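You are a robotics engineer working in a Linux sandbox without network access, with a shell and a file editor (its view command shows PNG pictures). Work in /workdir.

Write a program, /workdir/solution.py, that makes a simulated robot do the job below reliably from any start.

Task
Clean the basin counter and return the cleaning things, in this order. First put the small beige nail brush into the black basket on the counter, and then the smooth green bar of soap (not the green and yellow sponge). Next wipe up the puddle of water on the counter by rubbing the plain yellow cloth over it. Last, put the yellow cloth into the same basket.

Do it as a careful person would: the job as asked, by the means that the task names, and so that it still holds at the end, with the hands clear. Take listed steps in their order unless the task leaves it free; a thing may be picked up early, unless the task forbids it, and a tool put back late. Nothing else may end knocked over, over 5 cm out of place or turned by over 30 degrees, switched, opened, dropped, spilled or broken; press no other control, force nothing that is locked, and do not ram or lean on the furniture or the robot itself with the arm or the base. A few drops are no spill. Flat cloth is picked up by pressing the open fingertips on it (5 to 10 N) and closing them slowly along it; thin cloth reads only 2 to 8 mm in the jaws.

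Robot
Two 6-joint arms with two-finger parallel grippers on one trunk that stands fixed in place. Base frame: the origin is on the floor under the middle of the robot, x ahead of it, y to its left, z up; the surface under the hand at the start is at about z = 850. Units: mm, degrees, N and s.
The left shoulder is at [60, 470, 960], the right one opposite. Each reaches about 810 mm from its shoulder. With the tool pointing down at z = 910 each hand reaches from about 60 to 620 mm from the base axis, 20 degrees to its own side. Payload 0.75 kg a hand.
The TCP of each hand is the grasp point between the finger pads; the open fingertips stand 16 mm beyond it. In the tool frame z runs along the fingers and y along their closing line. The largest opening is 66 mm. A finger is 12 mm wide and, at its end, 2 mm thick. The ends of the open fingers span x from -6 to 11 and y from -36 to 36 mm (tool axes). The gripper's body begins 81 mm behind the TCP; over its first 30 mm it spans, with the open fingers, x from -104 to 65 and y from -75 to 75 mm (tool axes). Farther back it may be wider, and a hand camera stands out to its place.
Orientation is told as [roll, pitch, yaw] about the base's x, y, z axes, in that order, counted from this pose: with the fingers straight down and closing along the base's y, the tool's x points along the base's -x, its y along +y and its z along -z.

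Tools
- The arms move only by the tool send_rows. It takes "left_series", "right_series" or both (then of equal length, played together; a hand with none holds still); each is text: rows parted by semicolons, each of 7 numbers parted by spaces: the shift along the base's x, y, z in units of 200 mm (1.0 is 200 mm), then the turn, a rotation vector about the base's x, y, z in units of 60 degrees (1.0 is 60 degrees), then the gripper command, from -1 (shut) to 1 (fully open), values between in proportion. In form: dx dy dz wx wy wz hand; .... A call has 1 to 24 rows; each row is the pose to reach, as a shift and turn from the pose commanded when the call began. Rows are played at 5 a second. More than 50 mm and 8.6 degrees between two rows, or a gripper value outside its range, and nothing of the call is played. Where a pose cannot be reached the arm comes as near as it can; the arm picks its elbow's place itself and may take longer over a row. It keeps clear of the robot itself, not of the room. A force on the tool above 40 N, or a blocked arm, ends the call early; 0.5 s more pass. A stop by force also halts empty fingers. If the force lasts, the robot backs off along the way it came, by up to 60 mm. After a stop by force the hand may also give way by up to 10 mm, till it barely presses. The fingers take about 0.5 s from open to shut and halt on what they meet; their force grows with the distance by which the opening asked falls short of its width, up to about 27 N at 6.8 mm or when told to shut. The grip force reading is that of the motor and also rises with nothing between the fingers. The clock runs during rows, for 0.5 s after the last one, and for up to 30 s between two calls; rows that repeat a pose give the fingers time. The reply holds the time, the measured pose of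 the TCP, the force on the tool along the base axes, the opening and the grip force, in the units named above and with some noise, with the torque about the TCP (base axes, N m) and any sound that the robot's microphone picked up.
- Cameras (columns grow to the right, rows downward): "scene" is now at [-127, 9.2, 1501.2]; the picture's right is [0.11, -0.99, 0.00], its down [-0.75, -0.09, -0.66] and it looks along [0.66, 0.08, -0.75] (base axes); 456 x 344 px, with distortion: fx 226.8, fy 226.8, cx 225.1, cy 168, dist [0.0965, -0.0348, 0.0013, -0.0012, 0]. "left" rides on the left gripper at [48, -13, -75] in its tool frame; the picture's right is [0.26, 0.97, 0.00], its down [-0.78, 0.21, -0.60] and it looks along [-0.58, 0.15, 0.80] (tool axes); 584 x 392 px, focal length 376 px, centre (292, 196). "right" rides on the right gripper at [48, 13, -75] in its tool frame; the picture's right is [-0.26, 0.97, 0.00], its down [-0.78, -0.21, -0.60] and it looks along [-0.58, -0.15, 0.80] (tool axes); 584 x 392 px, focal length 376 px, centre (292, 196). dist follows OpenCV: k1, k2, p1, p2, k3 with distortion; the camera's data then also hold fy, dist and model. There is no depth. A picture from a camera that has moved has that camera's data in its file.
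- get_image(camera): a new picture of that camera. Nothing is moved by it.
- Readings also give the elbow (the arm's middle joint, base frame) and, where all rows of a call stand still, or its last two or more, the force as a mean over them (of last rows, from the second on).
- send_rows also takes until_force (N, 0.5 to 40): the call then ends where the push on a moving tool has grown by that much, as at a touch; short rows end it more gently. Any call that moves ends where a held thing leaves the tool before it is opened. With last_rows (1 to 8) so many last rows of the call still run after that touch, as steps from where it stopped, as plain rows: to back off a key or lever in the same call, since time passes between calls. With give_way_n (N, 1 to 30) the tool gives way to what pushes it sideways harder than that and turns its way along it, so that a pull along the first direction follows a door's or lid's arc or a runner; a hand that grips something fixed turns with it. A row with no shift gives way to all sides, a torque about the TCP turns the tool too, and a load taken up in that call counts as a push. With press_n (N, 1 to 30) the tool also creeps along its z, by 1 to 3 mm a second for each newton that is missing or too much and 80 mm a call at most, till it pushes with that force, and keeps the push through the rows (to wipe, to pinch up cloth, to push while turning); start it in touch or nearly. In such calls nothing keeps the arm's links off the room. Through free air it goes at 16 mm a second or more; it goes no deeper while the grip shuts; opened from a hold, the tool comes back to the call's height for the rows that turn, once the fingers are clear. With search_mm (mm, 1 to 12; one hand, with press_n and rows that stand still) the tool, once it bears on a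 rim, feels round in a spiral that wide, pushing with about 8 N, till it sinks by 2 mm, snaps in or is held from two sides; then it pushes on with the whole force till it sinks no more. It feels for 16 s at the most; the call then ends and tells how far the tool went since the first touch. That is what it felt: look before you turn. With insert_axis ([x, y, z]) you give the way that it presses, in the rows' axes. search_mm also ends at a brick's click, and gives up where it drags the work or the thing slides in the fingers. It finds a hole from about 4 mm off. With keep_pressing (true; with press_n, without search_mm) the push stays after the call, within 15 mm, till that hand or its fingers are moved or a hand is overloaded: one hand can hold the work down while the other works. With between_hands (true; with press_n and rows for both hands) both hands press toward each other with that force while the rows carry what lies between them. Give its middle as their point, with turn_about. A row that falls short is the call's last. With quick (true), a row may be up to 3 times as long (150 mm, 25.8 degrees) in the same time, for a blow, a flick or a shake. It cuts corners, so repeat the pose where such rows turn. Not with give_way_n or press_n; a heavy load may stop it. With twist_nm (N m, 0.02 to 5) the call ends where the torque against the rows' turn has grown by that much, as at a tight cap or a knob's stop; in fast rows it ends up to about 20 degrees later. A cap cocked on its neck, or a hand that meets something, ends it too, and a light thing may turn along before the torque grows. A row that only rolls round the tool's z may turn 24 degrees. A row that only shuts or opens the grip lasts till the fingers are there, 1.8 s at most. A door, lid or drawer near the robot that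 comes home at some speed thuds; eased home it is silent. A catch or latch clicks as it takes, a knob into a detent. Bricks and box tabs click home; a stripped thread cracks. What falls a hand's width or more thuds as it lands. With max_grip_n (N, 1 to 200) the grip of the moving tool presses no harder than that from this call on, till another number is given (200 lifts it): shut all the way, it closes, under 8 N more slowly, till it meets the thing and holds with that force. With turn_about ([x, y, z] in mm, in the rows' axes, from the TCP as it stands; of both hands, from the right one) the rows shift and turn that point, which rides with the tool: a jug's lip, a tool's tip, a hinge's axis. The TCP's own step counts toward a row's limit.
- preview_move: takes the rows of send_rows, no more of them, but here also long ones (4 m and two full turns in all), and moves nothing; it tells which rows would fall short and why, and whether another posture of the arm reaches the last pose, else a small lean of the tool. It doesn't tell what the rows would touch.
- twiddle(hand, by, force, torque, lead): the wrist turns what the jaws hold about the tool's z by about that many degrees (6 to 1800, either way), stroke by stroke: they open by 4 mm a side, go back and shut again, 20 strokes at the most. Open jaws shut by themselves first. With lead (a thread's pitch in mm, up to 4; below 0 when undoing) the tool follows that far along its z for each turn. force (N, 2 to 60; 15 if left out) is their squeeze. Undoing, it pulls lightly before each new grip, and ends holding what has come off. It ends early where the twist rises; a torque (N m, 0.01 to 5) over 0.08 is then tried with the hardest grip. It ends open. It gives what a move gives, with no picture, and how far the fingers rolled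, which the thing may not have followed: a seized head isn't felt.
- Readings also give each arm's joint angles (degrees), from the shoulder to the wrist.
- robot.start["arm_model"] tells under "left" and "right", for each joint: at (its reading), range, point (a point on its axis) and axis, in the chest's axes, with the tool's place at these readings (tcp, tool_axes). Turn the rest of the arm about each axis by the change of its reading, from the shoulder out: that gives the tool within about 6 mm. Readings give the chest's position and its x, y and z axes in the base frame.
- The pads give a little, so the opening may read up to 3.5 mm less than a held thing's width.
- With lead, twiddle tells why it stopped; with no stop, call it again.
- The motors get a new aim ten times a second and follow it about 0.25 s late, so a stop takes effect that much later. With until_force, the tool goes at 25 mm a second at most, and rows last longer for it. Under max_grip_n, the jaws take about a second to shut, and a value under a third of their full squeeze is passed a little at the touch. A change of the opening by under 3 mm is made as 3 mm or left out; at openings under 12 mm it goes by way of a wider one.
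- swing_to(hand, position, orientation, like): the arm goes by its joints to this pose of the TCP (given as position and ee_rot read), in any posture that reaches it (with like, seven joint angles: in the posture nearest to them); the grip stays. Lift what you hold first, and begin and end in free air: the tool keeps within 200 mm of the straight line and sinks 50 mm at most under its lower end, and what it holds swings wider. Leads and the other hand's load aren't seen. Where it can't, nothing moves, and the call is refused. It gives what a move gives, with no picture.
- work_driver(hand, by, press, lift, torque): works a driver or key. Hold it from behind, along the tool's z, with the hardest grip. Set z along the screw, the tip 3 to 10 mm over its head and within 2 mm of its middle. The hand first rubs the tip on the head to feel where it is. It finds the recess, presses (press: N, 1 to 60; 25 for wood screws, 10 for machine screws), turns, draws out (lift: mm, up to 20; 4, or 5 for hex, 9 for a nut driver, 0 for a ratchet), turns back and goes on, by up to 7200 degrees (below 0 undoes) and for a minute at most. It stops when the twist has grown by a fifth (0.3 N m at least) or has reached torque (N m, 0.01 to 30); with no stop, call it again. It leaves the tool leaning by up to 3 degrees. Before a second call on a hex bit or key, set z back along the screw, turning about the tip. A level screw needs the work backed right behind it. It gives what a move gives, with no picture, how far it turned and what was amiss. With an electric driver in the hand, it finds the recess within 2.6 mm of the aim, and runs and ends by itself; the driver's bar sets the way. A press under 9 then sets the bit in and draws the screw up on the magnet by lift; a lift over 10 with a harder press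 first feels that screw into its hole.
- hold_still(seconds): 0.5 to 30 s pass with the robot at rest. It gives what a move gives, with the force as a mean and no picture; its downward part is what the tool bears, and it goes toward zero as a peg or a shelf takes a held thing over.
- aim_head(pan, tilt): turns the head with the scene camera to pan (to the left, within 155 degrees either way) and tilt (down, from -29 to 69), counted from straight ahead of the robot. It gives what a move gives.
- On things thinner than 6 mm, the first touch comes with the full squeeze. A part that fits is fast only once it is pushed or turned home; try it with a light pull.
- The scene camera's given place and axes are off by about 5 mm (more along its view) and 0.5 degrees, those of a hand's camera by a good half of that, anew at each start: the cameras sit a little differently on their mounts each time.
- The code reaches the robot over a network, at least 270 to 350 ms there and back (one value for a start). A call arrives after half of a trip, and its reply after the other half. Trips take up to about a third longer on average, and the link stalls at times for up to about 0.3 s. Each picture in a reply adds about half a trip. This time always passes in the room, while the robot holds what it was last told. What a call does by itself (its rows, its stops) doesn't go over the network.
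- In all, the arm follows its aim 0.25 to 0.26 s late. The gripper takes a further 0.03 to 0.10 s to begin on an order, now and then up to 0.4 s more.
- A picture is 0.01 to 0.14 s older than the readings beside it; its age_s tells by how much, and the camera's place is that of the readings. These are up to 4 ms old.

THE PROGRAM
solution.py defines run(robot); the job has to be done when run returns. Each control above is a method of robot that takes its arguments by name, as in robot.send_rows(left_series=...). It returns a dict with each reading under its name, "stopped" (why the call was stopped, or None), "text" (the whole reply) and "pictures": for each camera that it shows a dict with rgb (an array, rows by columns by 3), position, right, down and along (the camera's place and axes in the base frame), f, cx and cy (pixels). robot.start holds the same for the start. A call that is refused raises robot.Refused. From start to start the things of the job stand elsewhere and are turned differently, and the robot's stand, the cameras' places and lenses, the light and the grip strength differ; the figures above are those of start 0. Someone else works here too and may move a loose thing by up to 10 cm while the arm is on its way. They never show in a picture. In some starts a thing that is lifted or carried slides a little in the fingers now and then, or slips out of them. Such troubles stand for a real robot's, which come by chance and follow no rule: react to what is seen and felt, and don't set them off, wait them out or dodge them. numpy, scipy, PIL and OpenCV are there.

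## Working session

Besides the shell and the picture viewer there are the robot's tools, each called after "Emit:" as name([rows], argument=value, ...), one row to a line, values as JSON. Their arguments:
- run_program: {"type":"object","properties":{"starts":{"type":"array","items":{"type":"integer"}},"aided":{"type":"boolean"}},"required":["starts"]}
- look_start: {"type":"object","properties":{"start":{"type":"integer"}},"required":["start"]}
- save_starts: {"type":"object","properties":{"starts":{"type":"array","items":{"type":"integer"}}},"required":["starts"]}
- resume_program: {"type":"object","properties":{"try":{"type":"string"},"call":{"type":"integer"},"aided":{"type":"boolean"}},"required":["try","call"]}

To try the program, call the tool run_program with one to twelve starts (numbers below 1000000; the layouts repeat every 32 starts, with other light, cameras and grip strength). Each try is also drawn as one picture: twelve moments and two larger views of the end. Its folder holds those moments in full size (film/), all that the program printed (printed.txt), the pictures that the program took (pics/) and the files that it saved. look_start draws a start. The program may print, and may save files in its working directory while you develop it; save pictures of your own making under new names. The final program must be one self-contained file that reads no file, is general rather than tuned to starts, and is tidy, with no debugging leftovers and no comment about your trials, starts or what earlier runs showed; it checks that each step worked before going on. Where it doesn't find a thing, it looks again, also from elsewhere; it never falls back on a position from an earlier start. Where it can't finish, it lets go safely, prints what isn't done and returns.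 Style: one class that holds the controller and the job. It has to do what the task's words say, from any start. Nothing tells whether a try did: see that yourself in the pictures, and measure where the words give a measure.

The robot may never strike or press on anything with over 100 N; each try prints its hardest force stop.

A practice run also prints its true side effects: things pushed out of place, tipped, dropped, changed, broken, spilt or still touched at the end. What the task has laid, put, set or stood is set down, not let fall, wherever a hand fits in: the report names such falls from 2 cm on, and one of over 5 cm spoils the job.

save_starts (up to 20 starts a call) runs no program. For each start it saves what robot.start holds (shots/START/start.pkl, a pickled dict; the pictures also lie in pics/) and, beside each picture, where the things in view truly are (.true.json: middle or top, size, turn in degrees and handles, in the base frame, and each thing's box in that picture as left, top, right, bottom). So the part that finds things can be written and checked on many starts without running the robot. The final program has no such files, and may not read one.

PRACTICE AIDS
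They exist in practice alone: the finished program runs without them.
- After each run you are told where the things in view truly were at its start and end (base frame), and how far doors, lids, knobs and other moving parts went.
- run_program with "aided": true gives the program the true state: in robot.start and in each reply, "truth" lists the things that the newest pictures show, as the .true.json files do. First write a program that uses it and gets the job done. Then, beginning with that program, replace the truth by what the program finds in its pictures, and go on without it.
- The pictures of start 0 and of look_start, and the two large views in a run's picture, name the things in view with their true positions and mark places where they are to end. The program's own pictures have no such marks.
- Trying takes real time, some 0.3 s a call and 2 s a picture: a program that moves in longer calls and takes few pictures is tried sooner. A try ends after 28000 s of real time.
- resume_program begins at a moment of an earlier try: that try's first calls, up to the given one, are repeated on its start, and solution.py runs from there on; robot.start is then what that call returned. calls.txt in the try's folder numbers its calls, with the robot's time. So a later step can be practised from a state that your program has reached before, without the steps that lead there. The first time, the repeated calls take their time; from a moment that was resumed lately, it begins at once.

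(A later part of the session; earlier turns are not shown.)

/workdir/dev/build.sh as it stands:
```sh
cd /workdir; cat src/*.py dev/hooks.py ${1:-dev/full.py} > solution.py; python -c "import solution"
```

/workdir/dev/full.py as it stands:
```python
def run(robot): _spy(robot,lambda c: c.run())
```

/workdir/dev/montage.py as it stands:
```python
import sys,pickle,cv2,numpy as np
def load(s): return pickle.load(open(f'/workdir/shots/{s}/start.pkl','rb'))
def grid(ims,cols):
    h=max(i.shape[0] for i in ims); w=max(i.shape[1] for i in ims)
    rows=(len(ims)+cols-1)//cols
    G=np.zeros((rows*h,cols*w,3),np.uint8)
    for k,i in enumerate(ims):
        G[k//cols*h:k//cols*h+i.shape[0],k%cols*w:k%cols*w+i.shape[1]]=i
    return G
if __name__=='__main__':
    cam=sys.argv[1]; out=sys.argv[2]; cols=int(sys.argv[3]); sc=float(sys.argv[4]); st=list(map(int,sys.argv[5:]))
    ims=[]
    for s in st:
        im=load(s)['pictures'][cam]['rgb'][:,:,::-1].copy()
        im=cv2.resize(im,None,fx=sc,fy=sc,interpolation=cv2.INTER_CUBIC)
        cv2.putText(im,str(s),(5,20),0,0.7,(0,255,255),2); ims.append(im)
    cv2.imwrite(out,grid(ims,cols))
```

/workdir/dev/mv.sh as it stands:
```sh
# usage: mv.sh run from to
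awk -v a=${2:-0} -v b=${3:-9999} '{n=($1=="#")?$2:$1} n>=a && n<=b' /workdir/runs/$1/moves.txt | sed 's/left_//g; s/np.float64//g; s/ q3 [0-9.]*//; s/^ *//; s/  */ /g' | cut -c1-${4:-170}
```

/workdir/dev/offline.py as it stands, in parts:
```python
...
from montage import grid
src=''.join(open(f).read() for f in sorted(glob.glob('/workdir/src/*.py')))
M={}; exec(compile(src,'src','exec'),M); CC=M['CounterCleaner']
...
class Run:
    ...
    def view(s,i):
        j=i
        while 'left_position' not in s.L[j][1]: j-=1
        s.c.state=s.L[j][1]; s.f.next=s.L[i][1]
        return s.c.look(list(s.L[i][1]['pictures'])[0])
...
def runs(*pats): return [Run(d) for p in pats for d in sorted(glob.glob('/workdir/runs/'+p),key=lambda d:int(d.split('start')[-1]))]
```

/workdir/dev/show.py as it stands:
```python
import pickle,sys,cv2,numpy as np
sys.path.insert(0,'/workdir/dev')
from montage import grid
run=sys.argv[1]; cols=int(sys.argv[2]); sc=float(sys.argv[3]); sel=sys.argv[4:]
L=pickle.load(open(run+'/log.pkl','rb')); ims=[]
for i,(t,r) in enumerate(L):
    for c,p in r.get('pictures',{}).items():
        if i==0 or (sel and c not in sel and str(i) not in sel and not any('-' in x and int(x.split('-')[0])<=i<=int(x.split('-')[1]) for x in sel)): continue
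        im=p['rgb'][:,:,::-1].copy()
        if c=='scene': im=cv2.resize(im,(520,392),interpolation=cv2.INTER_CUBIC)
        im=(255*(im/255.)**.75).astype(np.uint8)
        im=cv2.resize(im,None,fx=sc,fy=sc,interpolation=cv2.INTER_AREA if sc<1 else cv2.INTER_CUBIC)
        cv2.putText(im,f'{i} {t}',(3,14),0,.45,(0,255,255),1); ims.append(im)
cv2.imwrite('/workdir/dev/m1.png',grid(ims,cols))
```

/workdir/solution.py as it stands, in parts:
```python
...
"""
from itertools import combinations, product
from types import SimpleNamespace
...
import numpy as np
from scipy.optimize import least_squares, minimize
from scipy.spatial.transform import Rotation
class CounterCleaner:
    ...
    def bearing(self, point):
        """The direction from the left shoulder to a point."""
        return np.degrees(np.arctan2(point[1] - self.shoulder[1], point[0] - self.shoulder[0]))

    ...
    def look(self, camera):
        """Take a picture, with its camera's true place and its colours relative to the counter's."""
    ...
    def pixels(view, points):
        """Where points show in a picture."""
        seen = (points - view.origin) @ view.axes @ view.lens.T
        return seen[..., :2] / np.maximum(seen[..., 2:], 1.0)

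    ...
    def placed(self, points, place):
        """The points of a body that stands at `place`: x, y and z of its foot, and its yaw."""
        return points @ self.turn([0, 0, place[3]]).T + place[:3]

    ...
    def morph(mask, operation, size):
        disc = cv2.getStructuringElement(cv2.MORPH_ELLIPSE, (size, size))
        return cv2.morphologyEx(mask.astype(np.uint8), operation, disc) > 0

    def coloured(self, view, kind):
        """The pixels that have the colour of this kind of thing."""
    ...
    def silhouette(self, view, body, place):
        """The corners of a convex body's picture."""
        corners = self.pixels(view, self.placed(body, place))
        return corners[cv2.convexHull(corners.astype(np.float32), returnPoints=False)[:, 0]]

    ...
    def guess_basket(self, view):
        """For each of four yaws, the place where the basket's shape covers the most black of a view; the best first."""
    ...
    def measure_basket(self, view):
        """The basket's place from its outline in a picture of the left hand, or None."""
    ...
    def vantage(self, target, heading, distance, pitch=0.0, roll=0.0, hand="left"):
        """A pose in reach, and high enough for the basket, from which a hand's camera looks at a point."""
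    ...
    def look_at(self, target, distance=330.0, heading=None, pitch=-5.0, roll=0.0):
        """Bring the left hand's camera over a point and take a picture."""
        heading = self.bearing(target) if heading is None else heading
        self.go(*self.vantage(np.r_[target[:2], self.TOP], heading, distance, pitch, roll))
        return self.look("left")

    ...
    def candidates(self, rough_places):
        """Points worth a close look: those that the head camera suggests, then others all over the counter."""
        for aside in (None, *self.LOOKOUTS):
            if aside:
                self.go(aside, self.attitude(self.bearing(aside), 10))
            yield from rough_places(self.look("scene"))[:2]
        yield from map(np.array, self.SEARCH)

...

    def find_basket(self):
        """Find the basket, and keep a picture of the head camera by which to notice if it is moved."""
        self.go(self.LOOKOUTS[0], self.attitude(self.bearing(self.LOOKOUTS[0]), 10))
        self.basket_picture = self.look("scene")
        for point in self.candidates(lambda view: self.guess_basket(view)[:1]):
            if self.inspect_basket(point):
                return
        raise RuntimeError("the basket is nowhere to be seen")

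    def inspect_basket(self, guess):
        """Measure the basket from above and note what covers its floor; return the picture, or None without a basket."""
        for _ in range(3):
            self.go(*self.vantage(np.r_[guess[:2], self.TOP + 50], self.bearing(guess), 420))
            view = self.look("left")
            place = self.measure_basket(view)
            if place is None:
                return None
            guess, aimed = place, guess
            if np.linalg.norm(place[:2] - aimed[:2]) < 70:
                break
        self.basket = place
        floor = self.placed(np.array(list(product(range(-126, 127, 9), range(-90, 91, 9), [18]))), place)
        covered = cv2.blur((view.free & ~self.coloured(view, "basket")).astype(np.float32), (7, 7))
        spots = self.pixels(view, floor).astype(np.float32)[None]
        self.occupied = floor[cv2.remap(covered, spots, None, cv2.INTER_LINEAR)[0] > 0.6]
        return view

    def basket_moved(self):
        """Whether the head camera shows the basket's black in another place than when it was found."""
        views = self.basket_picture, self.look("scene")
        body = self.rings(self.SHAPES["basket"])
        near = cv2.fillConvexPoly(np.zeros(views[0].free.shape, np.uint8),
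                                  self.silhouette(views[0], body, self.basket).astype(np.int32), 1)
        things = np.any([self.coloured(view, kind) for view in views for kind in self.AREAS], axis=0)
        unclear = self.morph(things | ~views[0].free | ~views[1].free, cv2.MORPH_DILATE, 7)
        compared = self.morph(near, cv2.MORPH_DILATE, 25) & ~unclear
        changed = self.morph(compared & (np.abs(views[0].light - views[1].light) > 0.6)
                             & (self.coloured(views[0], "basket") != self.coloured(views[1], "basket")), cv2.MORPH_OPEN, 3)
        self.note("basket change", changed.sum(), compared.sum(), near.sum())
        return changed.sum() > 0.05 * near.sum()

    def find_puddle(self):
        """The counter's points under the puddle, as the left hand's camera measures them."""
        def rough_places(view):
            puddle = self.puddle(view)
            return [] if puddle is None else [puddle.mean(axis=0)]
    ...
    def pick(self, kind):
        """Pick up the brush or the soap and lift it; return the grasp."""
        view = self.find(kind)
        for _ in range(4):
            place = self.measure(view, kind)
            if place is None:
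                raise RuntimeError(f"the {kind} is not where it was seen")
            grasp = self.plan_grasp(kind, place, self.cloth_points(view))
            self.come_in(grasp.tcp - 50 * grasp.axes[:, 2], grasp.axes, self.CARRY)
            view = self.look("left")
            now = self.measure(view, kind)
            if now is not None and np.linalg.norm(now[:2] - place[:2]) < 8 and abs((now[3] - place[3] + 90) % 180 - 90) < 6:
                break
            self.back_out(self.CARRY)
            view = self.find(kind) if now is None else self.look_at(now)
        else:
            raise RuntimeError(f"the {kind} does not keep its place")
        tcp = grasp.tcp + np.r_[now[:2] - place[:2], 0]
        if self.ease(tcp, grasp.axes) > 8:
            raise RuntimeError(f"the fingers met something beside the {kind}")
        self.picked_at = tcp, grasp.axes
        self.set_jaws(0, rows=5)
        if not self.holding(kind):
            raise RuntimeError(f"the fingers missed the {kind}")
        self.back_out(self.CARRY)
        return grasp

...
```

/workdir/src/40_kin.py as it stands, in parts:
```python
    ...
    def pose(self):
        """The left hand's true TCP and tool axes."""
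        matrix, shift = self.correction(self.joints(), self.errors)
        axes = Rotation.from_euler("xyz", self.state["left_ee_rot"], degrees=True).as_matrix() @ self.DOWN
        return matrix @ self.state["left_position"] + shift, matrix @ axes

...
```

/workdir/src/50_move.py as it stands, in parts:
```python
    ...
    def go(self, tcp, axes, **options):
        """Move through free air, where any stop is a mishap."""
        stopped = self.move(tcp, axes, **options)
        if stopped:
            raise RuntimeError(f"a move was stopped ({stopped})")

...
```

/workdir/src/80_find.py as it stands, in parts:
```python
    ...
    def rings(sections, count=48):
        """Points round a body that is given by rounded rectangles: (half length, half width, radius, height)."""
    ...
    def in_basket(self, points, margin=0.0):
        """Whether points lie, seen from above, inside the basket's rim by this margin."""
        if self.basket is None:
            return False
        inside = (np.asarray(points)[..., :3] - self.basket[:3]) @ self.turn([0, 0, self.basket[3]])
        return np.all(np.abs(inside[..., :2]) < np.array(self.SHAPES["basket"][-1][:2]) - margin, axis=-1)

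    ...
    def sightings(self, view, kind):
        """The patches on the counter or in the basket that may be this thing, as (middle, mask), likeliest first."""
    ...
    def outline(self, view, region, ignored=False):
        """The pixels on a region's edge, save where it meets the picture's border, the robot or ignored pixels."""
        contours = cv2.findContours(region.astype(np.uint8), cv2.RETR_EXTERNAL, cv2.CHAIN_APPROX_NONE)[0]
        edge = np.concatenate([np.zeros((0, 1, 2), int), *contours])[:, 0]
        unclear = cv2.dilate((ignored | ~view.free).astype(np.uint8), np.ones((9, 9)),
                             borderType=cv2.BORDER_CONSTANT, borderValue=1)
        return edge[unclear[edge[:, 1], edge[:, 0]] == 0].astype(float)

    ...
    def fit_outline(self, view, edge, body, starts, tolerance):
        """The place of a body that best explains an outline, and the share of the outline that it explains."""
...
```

View /workdir/dev/m2.png

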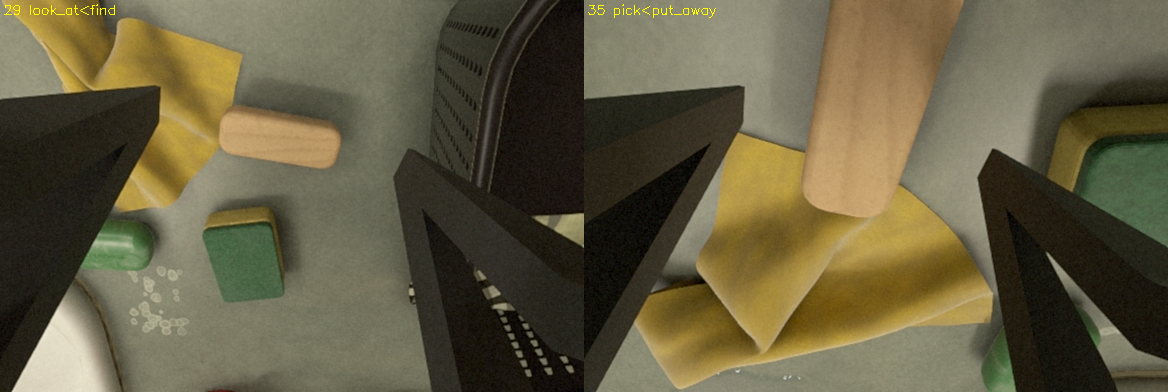

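View /workdir/dev/m1.png

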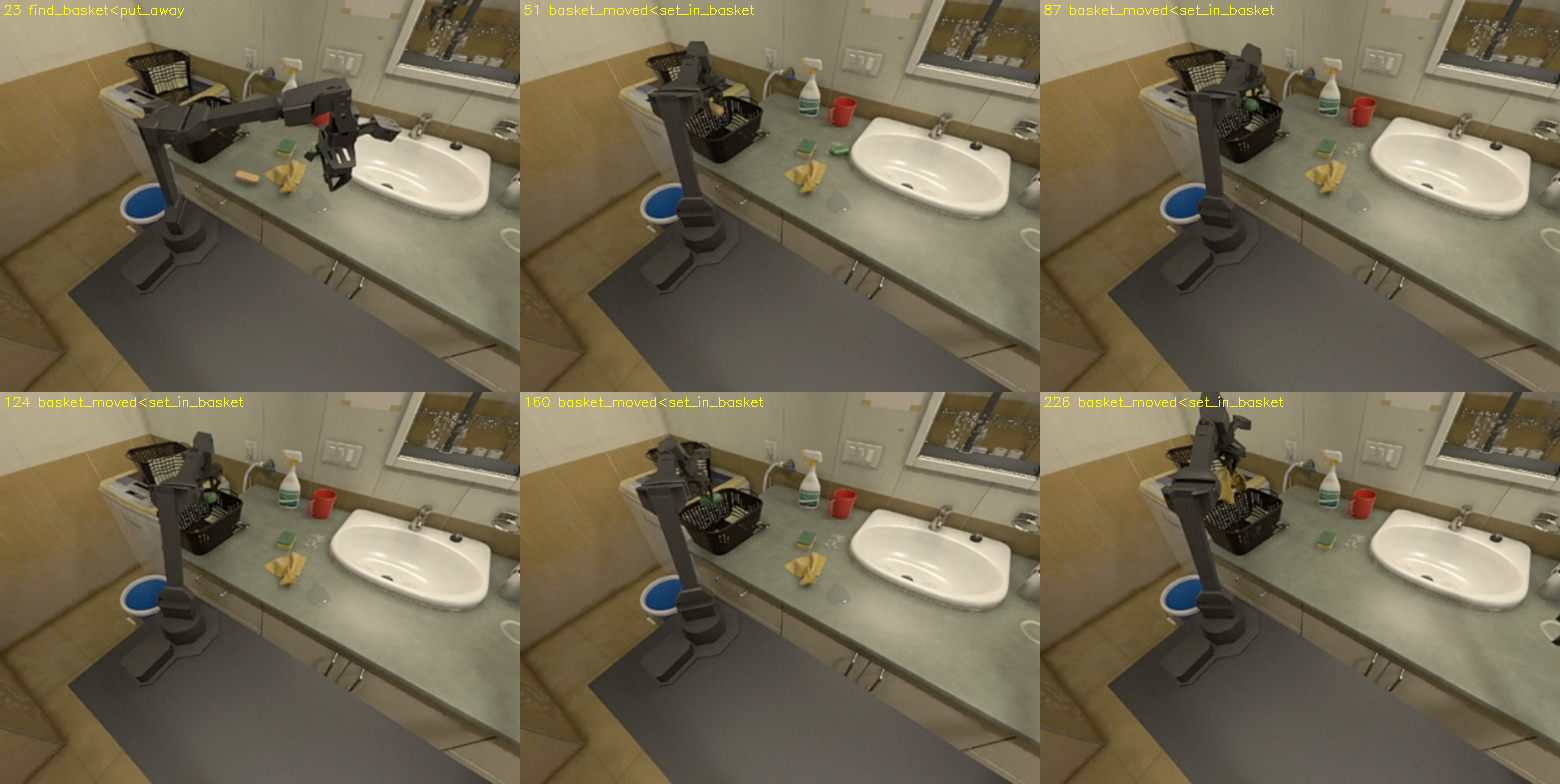

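```bash
cd /workdir && sh dev/mv.sh 015_start9 40 58 200; python - <<'E'
import sys; sys.path.insert(0,'dev')
from offline import *
r=Run('runs/015_start9')
for i in range(30,56):
    t,l=r.L[i]
    if 'left_position' in l and 'left_series' in l['kw']: print(i,np.array(l['left_joint angles'])[[0,1,3,4,5,6]], l['left_ft_torque'])
E
grep -h 'measure soap' runs/015_start5/moves.txt
```

```text
41 go<look_at l 70.5 [403.0, 389.2, 1068.6] [1.6, 4.6, -12.8] F [17.1, -4.8, 7.6] w 66.0 0.0 
# 42 measure brush [483.4 393.9 850. -33.1] 1.0 247
# 42 chosen [477.5 397.2 875.9] [ 10. 5. -33.] room [21.] reach 520.0 cost 15.1
43 go<come_in l 74.2 [473.3, 368.5, 1054.9] [10.2, 4.1, -36.7] F [-17.5, 5.9, -6.8] w 66.0 0.0 
44 go<come_in l 76.9 [481.1, 382.2, 954.1] [11.4, 4.4, -37.9] F [2.7, -1.4, 5.9] w 66.0 0.0 
45 go<ease l 78.8 [479.9, 386.9, 942.9] [11.1, 5.0, -37.5] F [-4.5, -0.2, 2.3] w 66.0 0.2 
# 45 ease [ 0.3 0.3 -18.7] lag 0.0
46 go<ease l 80.6 [480.6, 388.2, 932.3] [11.0, 5.1, -37.6] F [3.0, -3.0, 7.1] w 66.0 0.1 
# 46 ease [-0.6 -0. -8. ] lag 0.3
47 go<ease l 82.5 [480.3, 390.5, 924.4] [10.8, 5.4, -37.5] F [-0.6, -0.3, 4.6] w 66.0 0.0 
# 47 ease [0.2 0.4 0.2] lag 0.1
# 48 measure brush [483.4 394.9 850. -32.7] 1.0 513
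49 go<ease l 84.9 [479.9, 393.0, 914.6] [11.0, 5.1, -37.6] F [3.9, -1.1, 5.1] w 66.0 0.0 
# 49 ease [ 0.5 -0.2 -39.8] lag 0.8
50 go<ease l 86.8 [480.7, 394.3, 903.5] [11.0, 5.1, -37.7] F [3.5, -2.5, 5.9] w 66.0 0.0 
# 50 ease [ -0.4 -0.5 -28.6] lag 0.6
51 go<ease l 88.7 [481.7, 396.4, 892.9] [11.1, 5.1, -37.7] F [4.5, -2.0, 7.2] w 66.0 0.0 
# 51 ease [ -1.1 0. -17.8] lag 0.8
52 go<ease l 90.5 [480.5, 399.7, 882.2] [10.8, 5.0, -37.5] F [4.6, -1.8, 6.1] w 66.0 0.0 
# 52 ease [ 0.7 0.3 -6.6] lag 0.6
53 go<ease l 92.4 [480.1, 401.8, 875.1] [10.9, 5.1, -37.5] F [1.3, -0.7, 6.2] w 66.0 0.0 
# 53 ease [1.6 0.6 0.8] lag 0.0
54 set_jaws<pick l 95.2 [479.1, 401.9, 872.6] [10.8, 5.6, -37.5] F [-1.2, 0.8, 2.5] w 33.7 32.7 
55 go<back_out l 98.7 [480.5, 367.5, 1034.0] [10.7, 7.4, -36.7] F [-5.2, 2.4, -9.7] w 33.7 32.9 
56 go<back_out l 100.4 [479.6, 366.2, 1046.5] [11.0, 6.1, -36.7] F [2.5, -0.2, -7.4] w 33.7 32.7 
# 56 chosen [524.3 583.6 883.5] [ 0. 0. 83.] room [24.] reach 559.0 cost -10.6
57 go<set_in_basket l 106.9 [523.4, 587.5, 1063.6] [1.2, -4.2, 78.9] F [-23.5, -5.9, -13.0] w 33.7 32.8 
58 go<set_in_basket l 108.5 [528.4, 588.3, 1051.9] [-0.6, -1.5, 79.6] F [-0.8, -0.5, 3.2] w 33.7 32.5 
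30 [ 17.6  22.7  62.6  -9.8 101.7 -29.6] [-0.21, -0.31, -0.02]
31 [ 15.8  22.7  83.  -10.1  81.9 -28.5] [0.0, 0.36, 0.05]
32 [ 15.   21.8  86.5 -10.2  77.6 -27.9] [0.1, 0.33, 0.06]
33 [ 14.9  21.7  87.5 -10.2  76.6 -27.8] [0.04, 0.25, 0.05]
35 [ 14.9  21.7  89.1 -10.5  74.7 -27.8] [0.06, 0.35, 0.11]
36 [ 14.9  21.7  89.9 -10.5  73.4 -27.7] [0.03, 0.35, 0.08]
37 [ 14.6  22.3  90.1 -10.7  73.  -27.4] [0.13, 0.22, 0.05]
38 [ 14.6  22.4  90.2 -10.7  72.9 -27.4] [0.08, 0.25, 0.11]
39 [ 17.3  22.3  63.8 -10.5 100.8 -29.1] [-0.03, -0.37, -0.08]
41 [14.1  1.8 86.4 -1.5 96.6  1. ] [0.17, 0.37, -0.04]
43 [ 18.9  13.2  74.4 -11.   93.1 -18.7] [0.02, 0.29, 0.09]
44 [ 17.4  16.   90.  -12.7  74.5 -17.5] [0.05, 0.3, 0.05]
45 [ 16.9  16.6  91.2 -12.7  73.3 -17.4] [-0.01, -0.21, -0.05]
46 [ 16.6  17.4  92.2 -12.7  71.6 -17.4] [0.07, 0.35, 0.11]
47 [ 16.3  18.   92.9 -12.7  70.7 -17.3] [0.04, 0.08, -0.04]
49 [ 16.   18.3  94.5 -13.1  68.4 -17.2] [0.02, 0.35, 0.1]
50 [ 15.9  19.2  95.5 -13.3  66.6 -17. ] [0.07, 0.39, 0.1]
51 [ 15.5  20.1  96.3 -13.5  64.8 -16.8] [0.04, 0.38, 0.1]
52 [ 15.   20.7  97.6 -13.4  62.8 -16.8] [0.16, 0.31, 0.04]
53 [ 14.9  21.3  98.2 -13.7  61.7 -16.5] [0.01, 0.26, 0.08]
54 [ 14.9  21.6  98.2 -13.7  61.9 -16.5] [0.09, 0.11, 0.02]
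55 [ 19.4  16.9  73.3 -12.4  93.6 -18.4] [-0.04, -0.41, -0.03]
   # 68 measure soap [706.8 299.8 850.  136.8] 0.99 228
   # 75 measure soap [705.7 300.9 850.  -43.4] 0.97 388
   # 105 measure soap [704.7 301.6 850.  137.5] 1.0 230
   # 112 measure soap [703.9 302.2 850.  -42.5] 0.98 368
   # 142 measure soap [704.6 301.6 850.  140.1] 0.99 232
   # 150 measure soap [704.3 301.9 850.  139.5] 0.96 424
```

```bash
cd /workdir && python - <<'E'
import sys,re; sys.path.insert(0,'dev')
from offline import *
rows=[]
for r in runs('015_*','014_*'):
    notes={int(l.split()[1]):l for l in open(r.d+'/moves.txt') if l.strip().startswith('#') and ' ease ' in l}
    for i,l in notes.items():
        r.c.state=r.L[i][1]; tcp,ax=r.c.pose(); F=np.array(r.c.state['left_wrist_force'])
        left=-float(re.findall(r'[-\d.]+',l.split('[')[1].split(']')[0])[2]); lag=float(l.split('lag')[1])
        rows.append((r.n,i,left,lag,F[2],-F@ax[:,2],r.c.state['left_gripper_width'],tcp[2],np.hypot(*(tcp-r.c.shoulder)[:2])))
R=np.array(rows); np.set_printoptions(suppress=True,precision=1,linewidth=150)
print(len(R),'Fz pct',np.percentile(R[:,4],[0,10,50,90,99,100]),'along',np.percentile(R[:,5],[0,10,50,90,99,100]))
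print('n i left lag Fz Falong w z radius'); print(R[(R[:,4]>9.5)|(R[:,3]>5)])
E
```

```text
477 Fz pct [-5.9  0.2  5.9  7.3  8.7 16.2] along [-2.8  3.9  6.2  8.  13.2 16.1]
n i left lag Fz Falong w z radius
[[  1.   38.   35.2   8.5   6.1   6.7  66.  906.8 306.4]
 [  1.   39.   24.9   9.1   6.4   7.1  66.  896.9 304. ]
 [  1.   40.   13.2   8.5   6.2   6.4  66.  885.8 300.9]
 [  1.   41.   -0.8   7.7   4.9   5.8  66.  872.8 297.3]
 [  1.  121.    3.1   5.2   9.5   9.5   2.5 875.1 334.7]
 [  1.  142.   46.5   5.3   4.9   4.9   2.5 955.5 416.6]
 [  1.  143.   36.9   6.8   5.8   5.8   2.5 945.9 418. ]
 [  1.  144.   25.    5.9   5.2   5.2   2.5 934.  417.2]
 [  1.  145.   14.4   6.3   5.5   5.5   2.5 923.4 416.7]
 [  1.  146.    0.    6.3   6.5   6.5   2.5 909.  417. ]
 [  5.   56.   39.9   5.1   5.2   5.2  33.6 916.9 451.5]
 [  5.   60.    1.3   5.4   5.4   5.4  33.6 878.3 451.8]
 [  6.  112.    1.    2.1   9.9   9.9  63.8 871.  366.8]
 [  6.  121.    4.3   5.1  12.4  12.3   3.5 876.3 362.8]
 [  6.  122.    3.2   8.4  16.2  16.1   3.5 875.2 362. ]
 [  6.  143.   47.    8.4   7.1   7.1   3.5 956.  418.2]
 [  6.  144.   35.7   8.1   7.    7.    3.5 944.7 417.6]
 [  6.  145.   25.1   8.5   5.8   5.8   3.5 934.1 416.9]
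 [  6.  146.   14.2   8.6   6.9   6.9   3.5 923.2 418.2]
 [  6.  147.   -0.    8.6   6.3   6.3   3.5 909.  418.5]
 [  9.   36.   38.5  10.    4.1   5.   66.  911.1 427.2]
 [  9.   37.   32.3  14.8   7.2   7.6  66.  905.2 427.1]
 [  9.  141.    3.3   8.3  10.7  10.6   2.4 875.3 427.5]
 [  0.  145.   46.8   6.6   6.8   6.7   3.2 955.8 418.5]
 [  0.  146.   36.1   6.9   7.1   7.1   3.2 945.1 418.2]
 [  0.  147.   26.5   8.2   6.9   6.9   3.2 935.5 418.7]
 [  0.  148.   14.4   7.1   6.7   6.7   3.2 923.4 419.8]
 [  0.  149.    0.1   7.2   7.    7.    3.2 909.1 418.2]]
```

```bash
cd /workdir && cat > dev/edit.py <<'E'
import glob
def sub(old,new):
    hits=[f for f in sorted(glob.glob('/workdir/src/*.py')) if old in open(f).read()]
    assert len(hits)==1 and open(hits[0]).read().count(old)==1,(hits,old)
    s=open(hits[0]).read(); open(hits[0],'w').write(s.replace(old,new))
def method(name,new):
    import re
    for f in sorted(glob.glob('/workdir/src/*.py')):
        s=open(f).read()
        m=re.search(r'((?:    @\w+\n)?    def '+name+r'\(.*?\n)(?=\n    (?:@|def |# ---)|\n*\Z)',s,re.S)
        if m:
            open(f,'w').write(s[:m.start()]+new.lstrip('\n')+s[m.end():]); return
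    raise SystemExit('no '+name)
E
git init -q 2>/dev/null; git add src dev/*.py dev/*.sh 2>/dev/null; git -c user.name=a -c user.email=a@b commit -qm "first whole program" 2>/dev/null
python - <<'E'
import sys; sys.path.insert(0,'dev')
from edit import *
method('ease','''
    def ease(self, tcp, axes):
        """Go on along the fingers to a pose in short steps, or till a touch; tell how far short of it the hand stays.

        Each step also makes up the error sideways. Friction in the joints can make the hand lag or
        make it read a force; only both together are a touch.
        """
        left, lag = (tcp - self.pose()[0]) @ axes[:, 2], 0.0
        while left > 1.5 + lag / 3:
            step = left if left < 15 else 11.0
            self.go(tcp - (left - step) * axes[:, 2], axes, step=6)
            left, before = (tcp - self.pose()[0]) @ axes[:, 2], left
            lag = max(lag + step - (before - left), 0.0)
            push = -axes[:, 2] @ self.state["left_wrist_force"]
            self.note("ease", ((self.pose()[0] - tcp) @ axes).round(1), "lag", round(lag, 1), "push", round(push, 1))
            if lag > 28 or lag > 6 and push > 13:
                break
        return left
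''')
method('measure','''
    def measure(self, view, kind, expected=None):
        """The place of the brush or the soap in a picture of the left hand, or None."""
        for middle, mask in self.sightings(view, kind):
            edge = self.outline(view, mask)
            if len(edge) > 80:
                foot = self.TOP + self.BASKET_FLOOR * self.in_basket(middle)
                starts = [np.r_[middle[:2], foot, yaw] for yaw in (0, 45, 90, 135)] if expected is None else [expected]
                place, explained = self.fit_outline(view, edge, self.rings(self.SHAPES[kind]), starts, 1.0)
                self.note("measure", kind, place.round(1), round(explained, 2), len(edge))
                if explained > 0.3 and np.linalg.norm(place[:2] - middle[:2]) < 45:
                    return place
        return None
''')
E
python - <<'E'
import sys; sys.path.insert(0,'/workdir/dev')
from offline import *
for r in runs('015_*'):
    r.c.verbose=1; print('start',r.n); exp=None; seen=0
    for l in open(r.d+'/moves.txt'):
        w=l.split()
        if w[0]=='#' and w[2]=='measure' and (r.n in (9,) or r.n==2 and seen<2):
            seen+=1; i=int(w[1]); v=r.view(i); print('  old',' '.join(w[3:]),end=' | ')
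            close=r.L[i][0].startswith('pick')
            exp=r.c.measure(v,w[3],exp if close else None)
E
python dev/show.py runs/015_start9 3 .8 65-92
```

```text
start 1
start 2
  old brush [394. 395.8 850. 83.9] 1.0 247 |    # measure brush [394.1 396.5 850.   83.9] 0.99 296
  old brush [396.4 413.5 850. 85.6] 0.99 320 |    # measure brush [395.1 396.8 850.   85.5] 0.92 479
start 3
start 4
start 5
start 6
start 7
start 9
  old brush [483.7 394.1 850. -33. ] 1.0 242 |    # measure brush [483.7 394.1 850.  -33. ] 1.0 242
  old brush [482.9 394.2 850. 147.4] 1.0 534 |    # measure brush [482.9 394.2 850.  -32.6] 1.0 534
  old brush [483.4 393.9 850. -33.1] 1.0 247 |    # measure brush [483.4 393.9 850.  -33.1] 1.0 247
  old brush [483.4 394.9 850. -32.7] 1.0 513 |    # measure brush [483.4 394.9 850.  -32.7] 1.0 513
  old soap [603.4 232.5 850. 180.4] 1.0 199 |    # measure soap [6.034e+02 2.325e+02 8.500e+02 4.000e-01] 0.85 246
  old soap [603.7 233.9 850. 180.3] 1.0 387 |    # measure soap [6.041e+02 2.338e+02 8.500e+02 5.000e-01] 0.88 453
```

View /workdir/dev/m1.png

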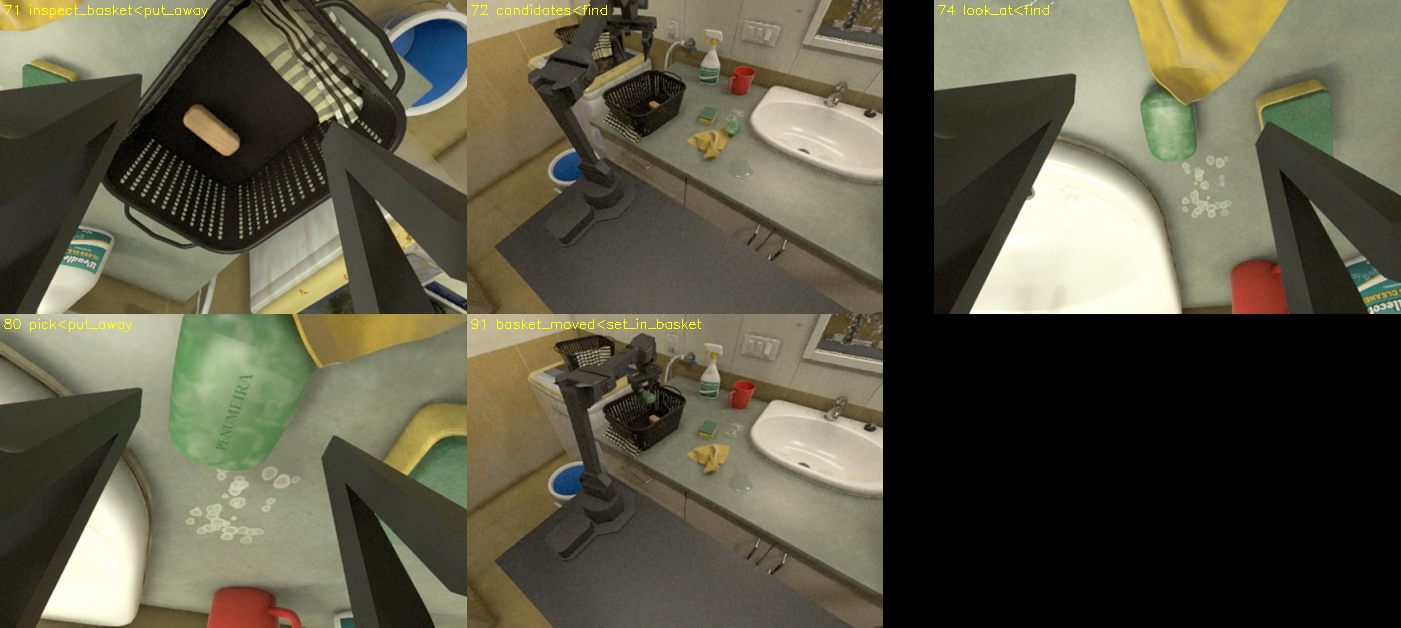

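```bash
cd /workdir && python - <<'E'
import sys; sys.path.insert(0,'dev')
from edit import *
method('outline','''
    def outline(self, view, region):
        """The pixels on a region's edge, save where it meets the picture's border or the robot."""
        contours = cv2.findContours(region.astype(np.uint8), cv2.RETR_EXTERNAL, cv2.CHAIN_APPROX_NONE)[0]
        edge = np.concatenate([np.zeros((0, 1, 2), int), *contours])[:, 0]
        unclear = cv2.dilate((~view.free).astype(np.uint8), np.ones((9, 9)),
                             borderType=cv2.BORDER_CONSTANT, borderValue=1)
        return edge[unclear[edge[:, 1], edge[:, 0]] == 0].astype(float)

    @staticmethod
    def same_place(first, second, tolerance):
        """Whether two places of a thing agree within so many mm, and as many degrees."""
        return (second is not None and np.linalg.norm(first[:2] - second[:2]) < tolerance
                and abs((first[3] - second[3] + 90) % 180 - 90) < tolerance)
''')
method('find_basket','''
    def find_basket(self):
        """Find the basket and measure it."""
        for point in self.candidates(lambda view: self.guess_basket(view)[:1]):
            if self.inspect_basket(point):
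                return
        raise RuntimeError("the basket is nowhere to be seen")

    def look_into_basket(self, guess):
        """Take a picture of the left hand from high above the basket."""
        self.go(*self.vantage(np.r_[guess[:2], self.TOP + 50], self.bearing(guess), 420))
        return self.look("left")
''')
method('inspect_basket','''
    def inspect_basket(self, guess):
        """Measure the basket and note what covers its floor; return the picture, or None without a basket."""
        for _ in range(3):
            view = self.look_into_basket(guess)
            place = self.measure_basket(view)
            if place is None:
                return None
            guess, aimed = place, guess
            if np.linalg.norm(place[:2] - aimed[:2]) < 70:
                break
        self.basket, self.basket_picture = place, self.look("scene")
        floor = self.placed(np.array(list(product(range(-126, 127, 9), range(-90, 91, 9), [18]))), place)
        covered = cv2.blur((view.free & ~self.coloured(view, "basket")).astype(np.float32), (7, 7))
        spots = self.pixels(view, floor).astype(np.float32)[None]
        self.occupied = floor[cv2.remap(covered, spots, None, cv2.INTER_LINEAR)[0] > 0.6]
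        return view
''')
method('basket_moved','''
    def basket_moved(self):
        """Whether the basket has left its place: a change in the head camera's view, borne out by the hand's."""
        views = self.basket_picture, self.look("scene")
        hull = self.silhouette(views[0], self.rings(self.SHAPES["basket"]), self.basket)
        near = cv2.fillConvexPoly(np.zeros(views[0].free.shape, np.uint8), hull.astype(np.int32), 1)
        things = np.any([self.coloured(view, kind) for view in views for kind in self.AREAS], axis=0)
        unclear = self.morph(things | ~views[0].free | ~views[1].free, cv2.MORPH_DILATE, 7)
        changed = (self.morph(near, cv2.MORPH_DILATE, 25) & ~unclear & (np.abs(views[0].light - views[1].light) > 0.6)
                   & (self.coloured(views[0], "basket") != self.coloured(views[1], "basket")))
        self.note("basket change", self.morph(changed, cv2.MORPH_OPEN, 3).sum(), near.sum())
        if self.morph(changed, cv2.MORPH_OPEN, 3).sum() < 0.025 * near.sum():
            return False
        pose = self.pose()
        place = self.measure_basket(self.look_into_basket(self.basket))
        self.go(*pose, step=25, within=5.0)
        return not self.same_place(self.basket, place, 8)
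''')
sub('''        for _ in range(4):
            place = self.measure(view, kind)''','''        for tolerance in (8, 10, 14, 18):
            place = self.measure(view, kind)''')
sub('''            now = self.measure(view, kind)
            if now is not None and np.linalg.norm(now[:2] - place[:2]) < 8 and abs((now[3] - place[3] + 90) % 180 - 90) < 6:
                break''','''            now = self.measure(view, kind, place)
            if self.same_place(place, now, tolerance):
                break''')
sub('''            view = self.find(kind) if now is None else self.look_at(now)''','''            view = self.find(kind, place)''')
method('find','''
    def find(self, kind, *hints):
        """Find the brush, the soap or the cloth, and return a picture of the left hand that shows it well."""
        for point in chain(hints, self.candidates(lambda view: [middle for middle, _ in self.sightings(view, kind)])):
            for _ in range(3):
                view = self.look_at(point)
                seen = self.sightings(view, kind)
                if not seen:
                    break
                point, aimed = seen[0][0], point
                if np.linalg.norm(point[:2] - aimed[:2]) < 40:
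                    return view
        raise RuntimeError(f"the {kind} is nowhere to be seen")
''')
sub('import combinations, product','import chain, combinations, product')
sub('import least_squares, minimize','import least_squares')
E
sh dev/build.sh; python -c "import ast;ast.parse(open('/workdir/solution.py').read())"; ls runs/015_start1; cat runs/015_start1/printed.txt | head -5
```

```text
calls.txt
film
film.png
log.pkl
moves.txt
pics
printed.txt
solution.py
state.pkl
All done.
```

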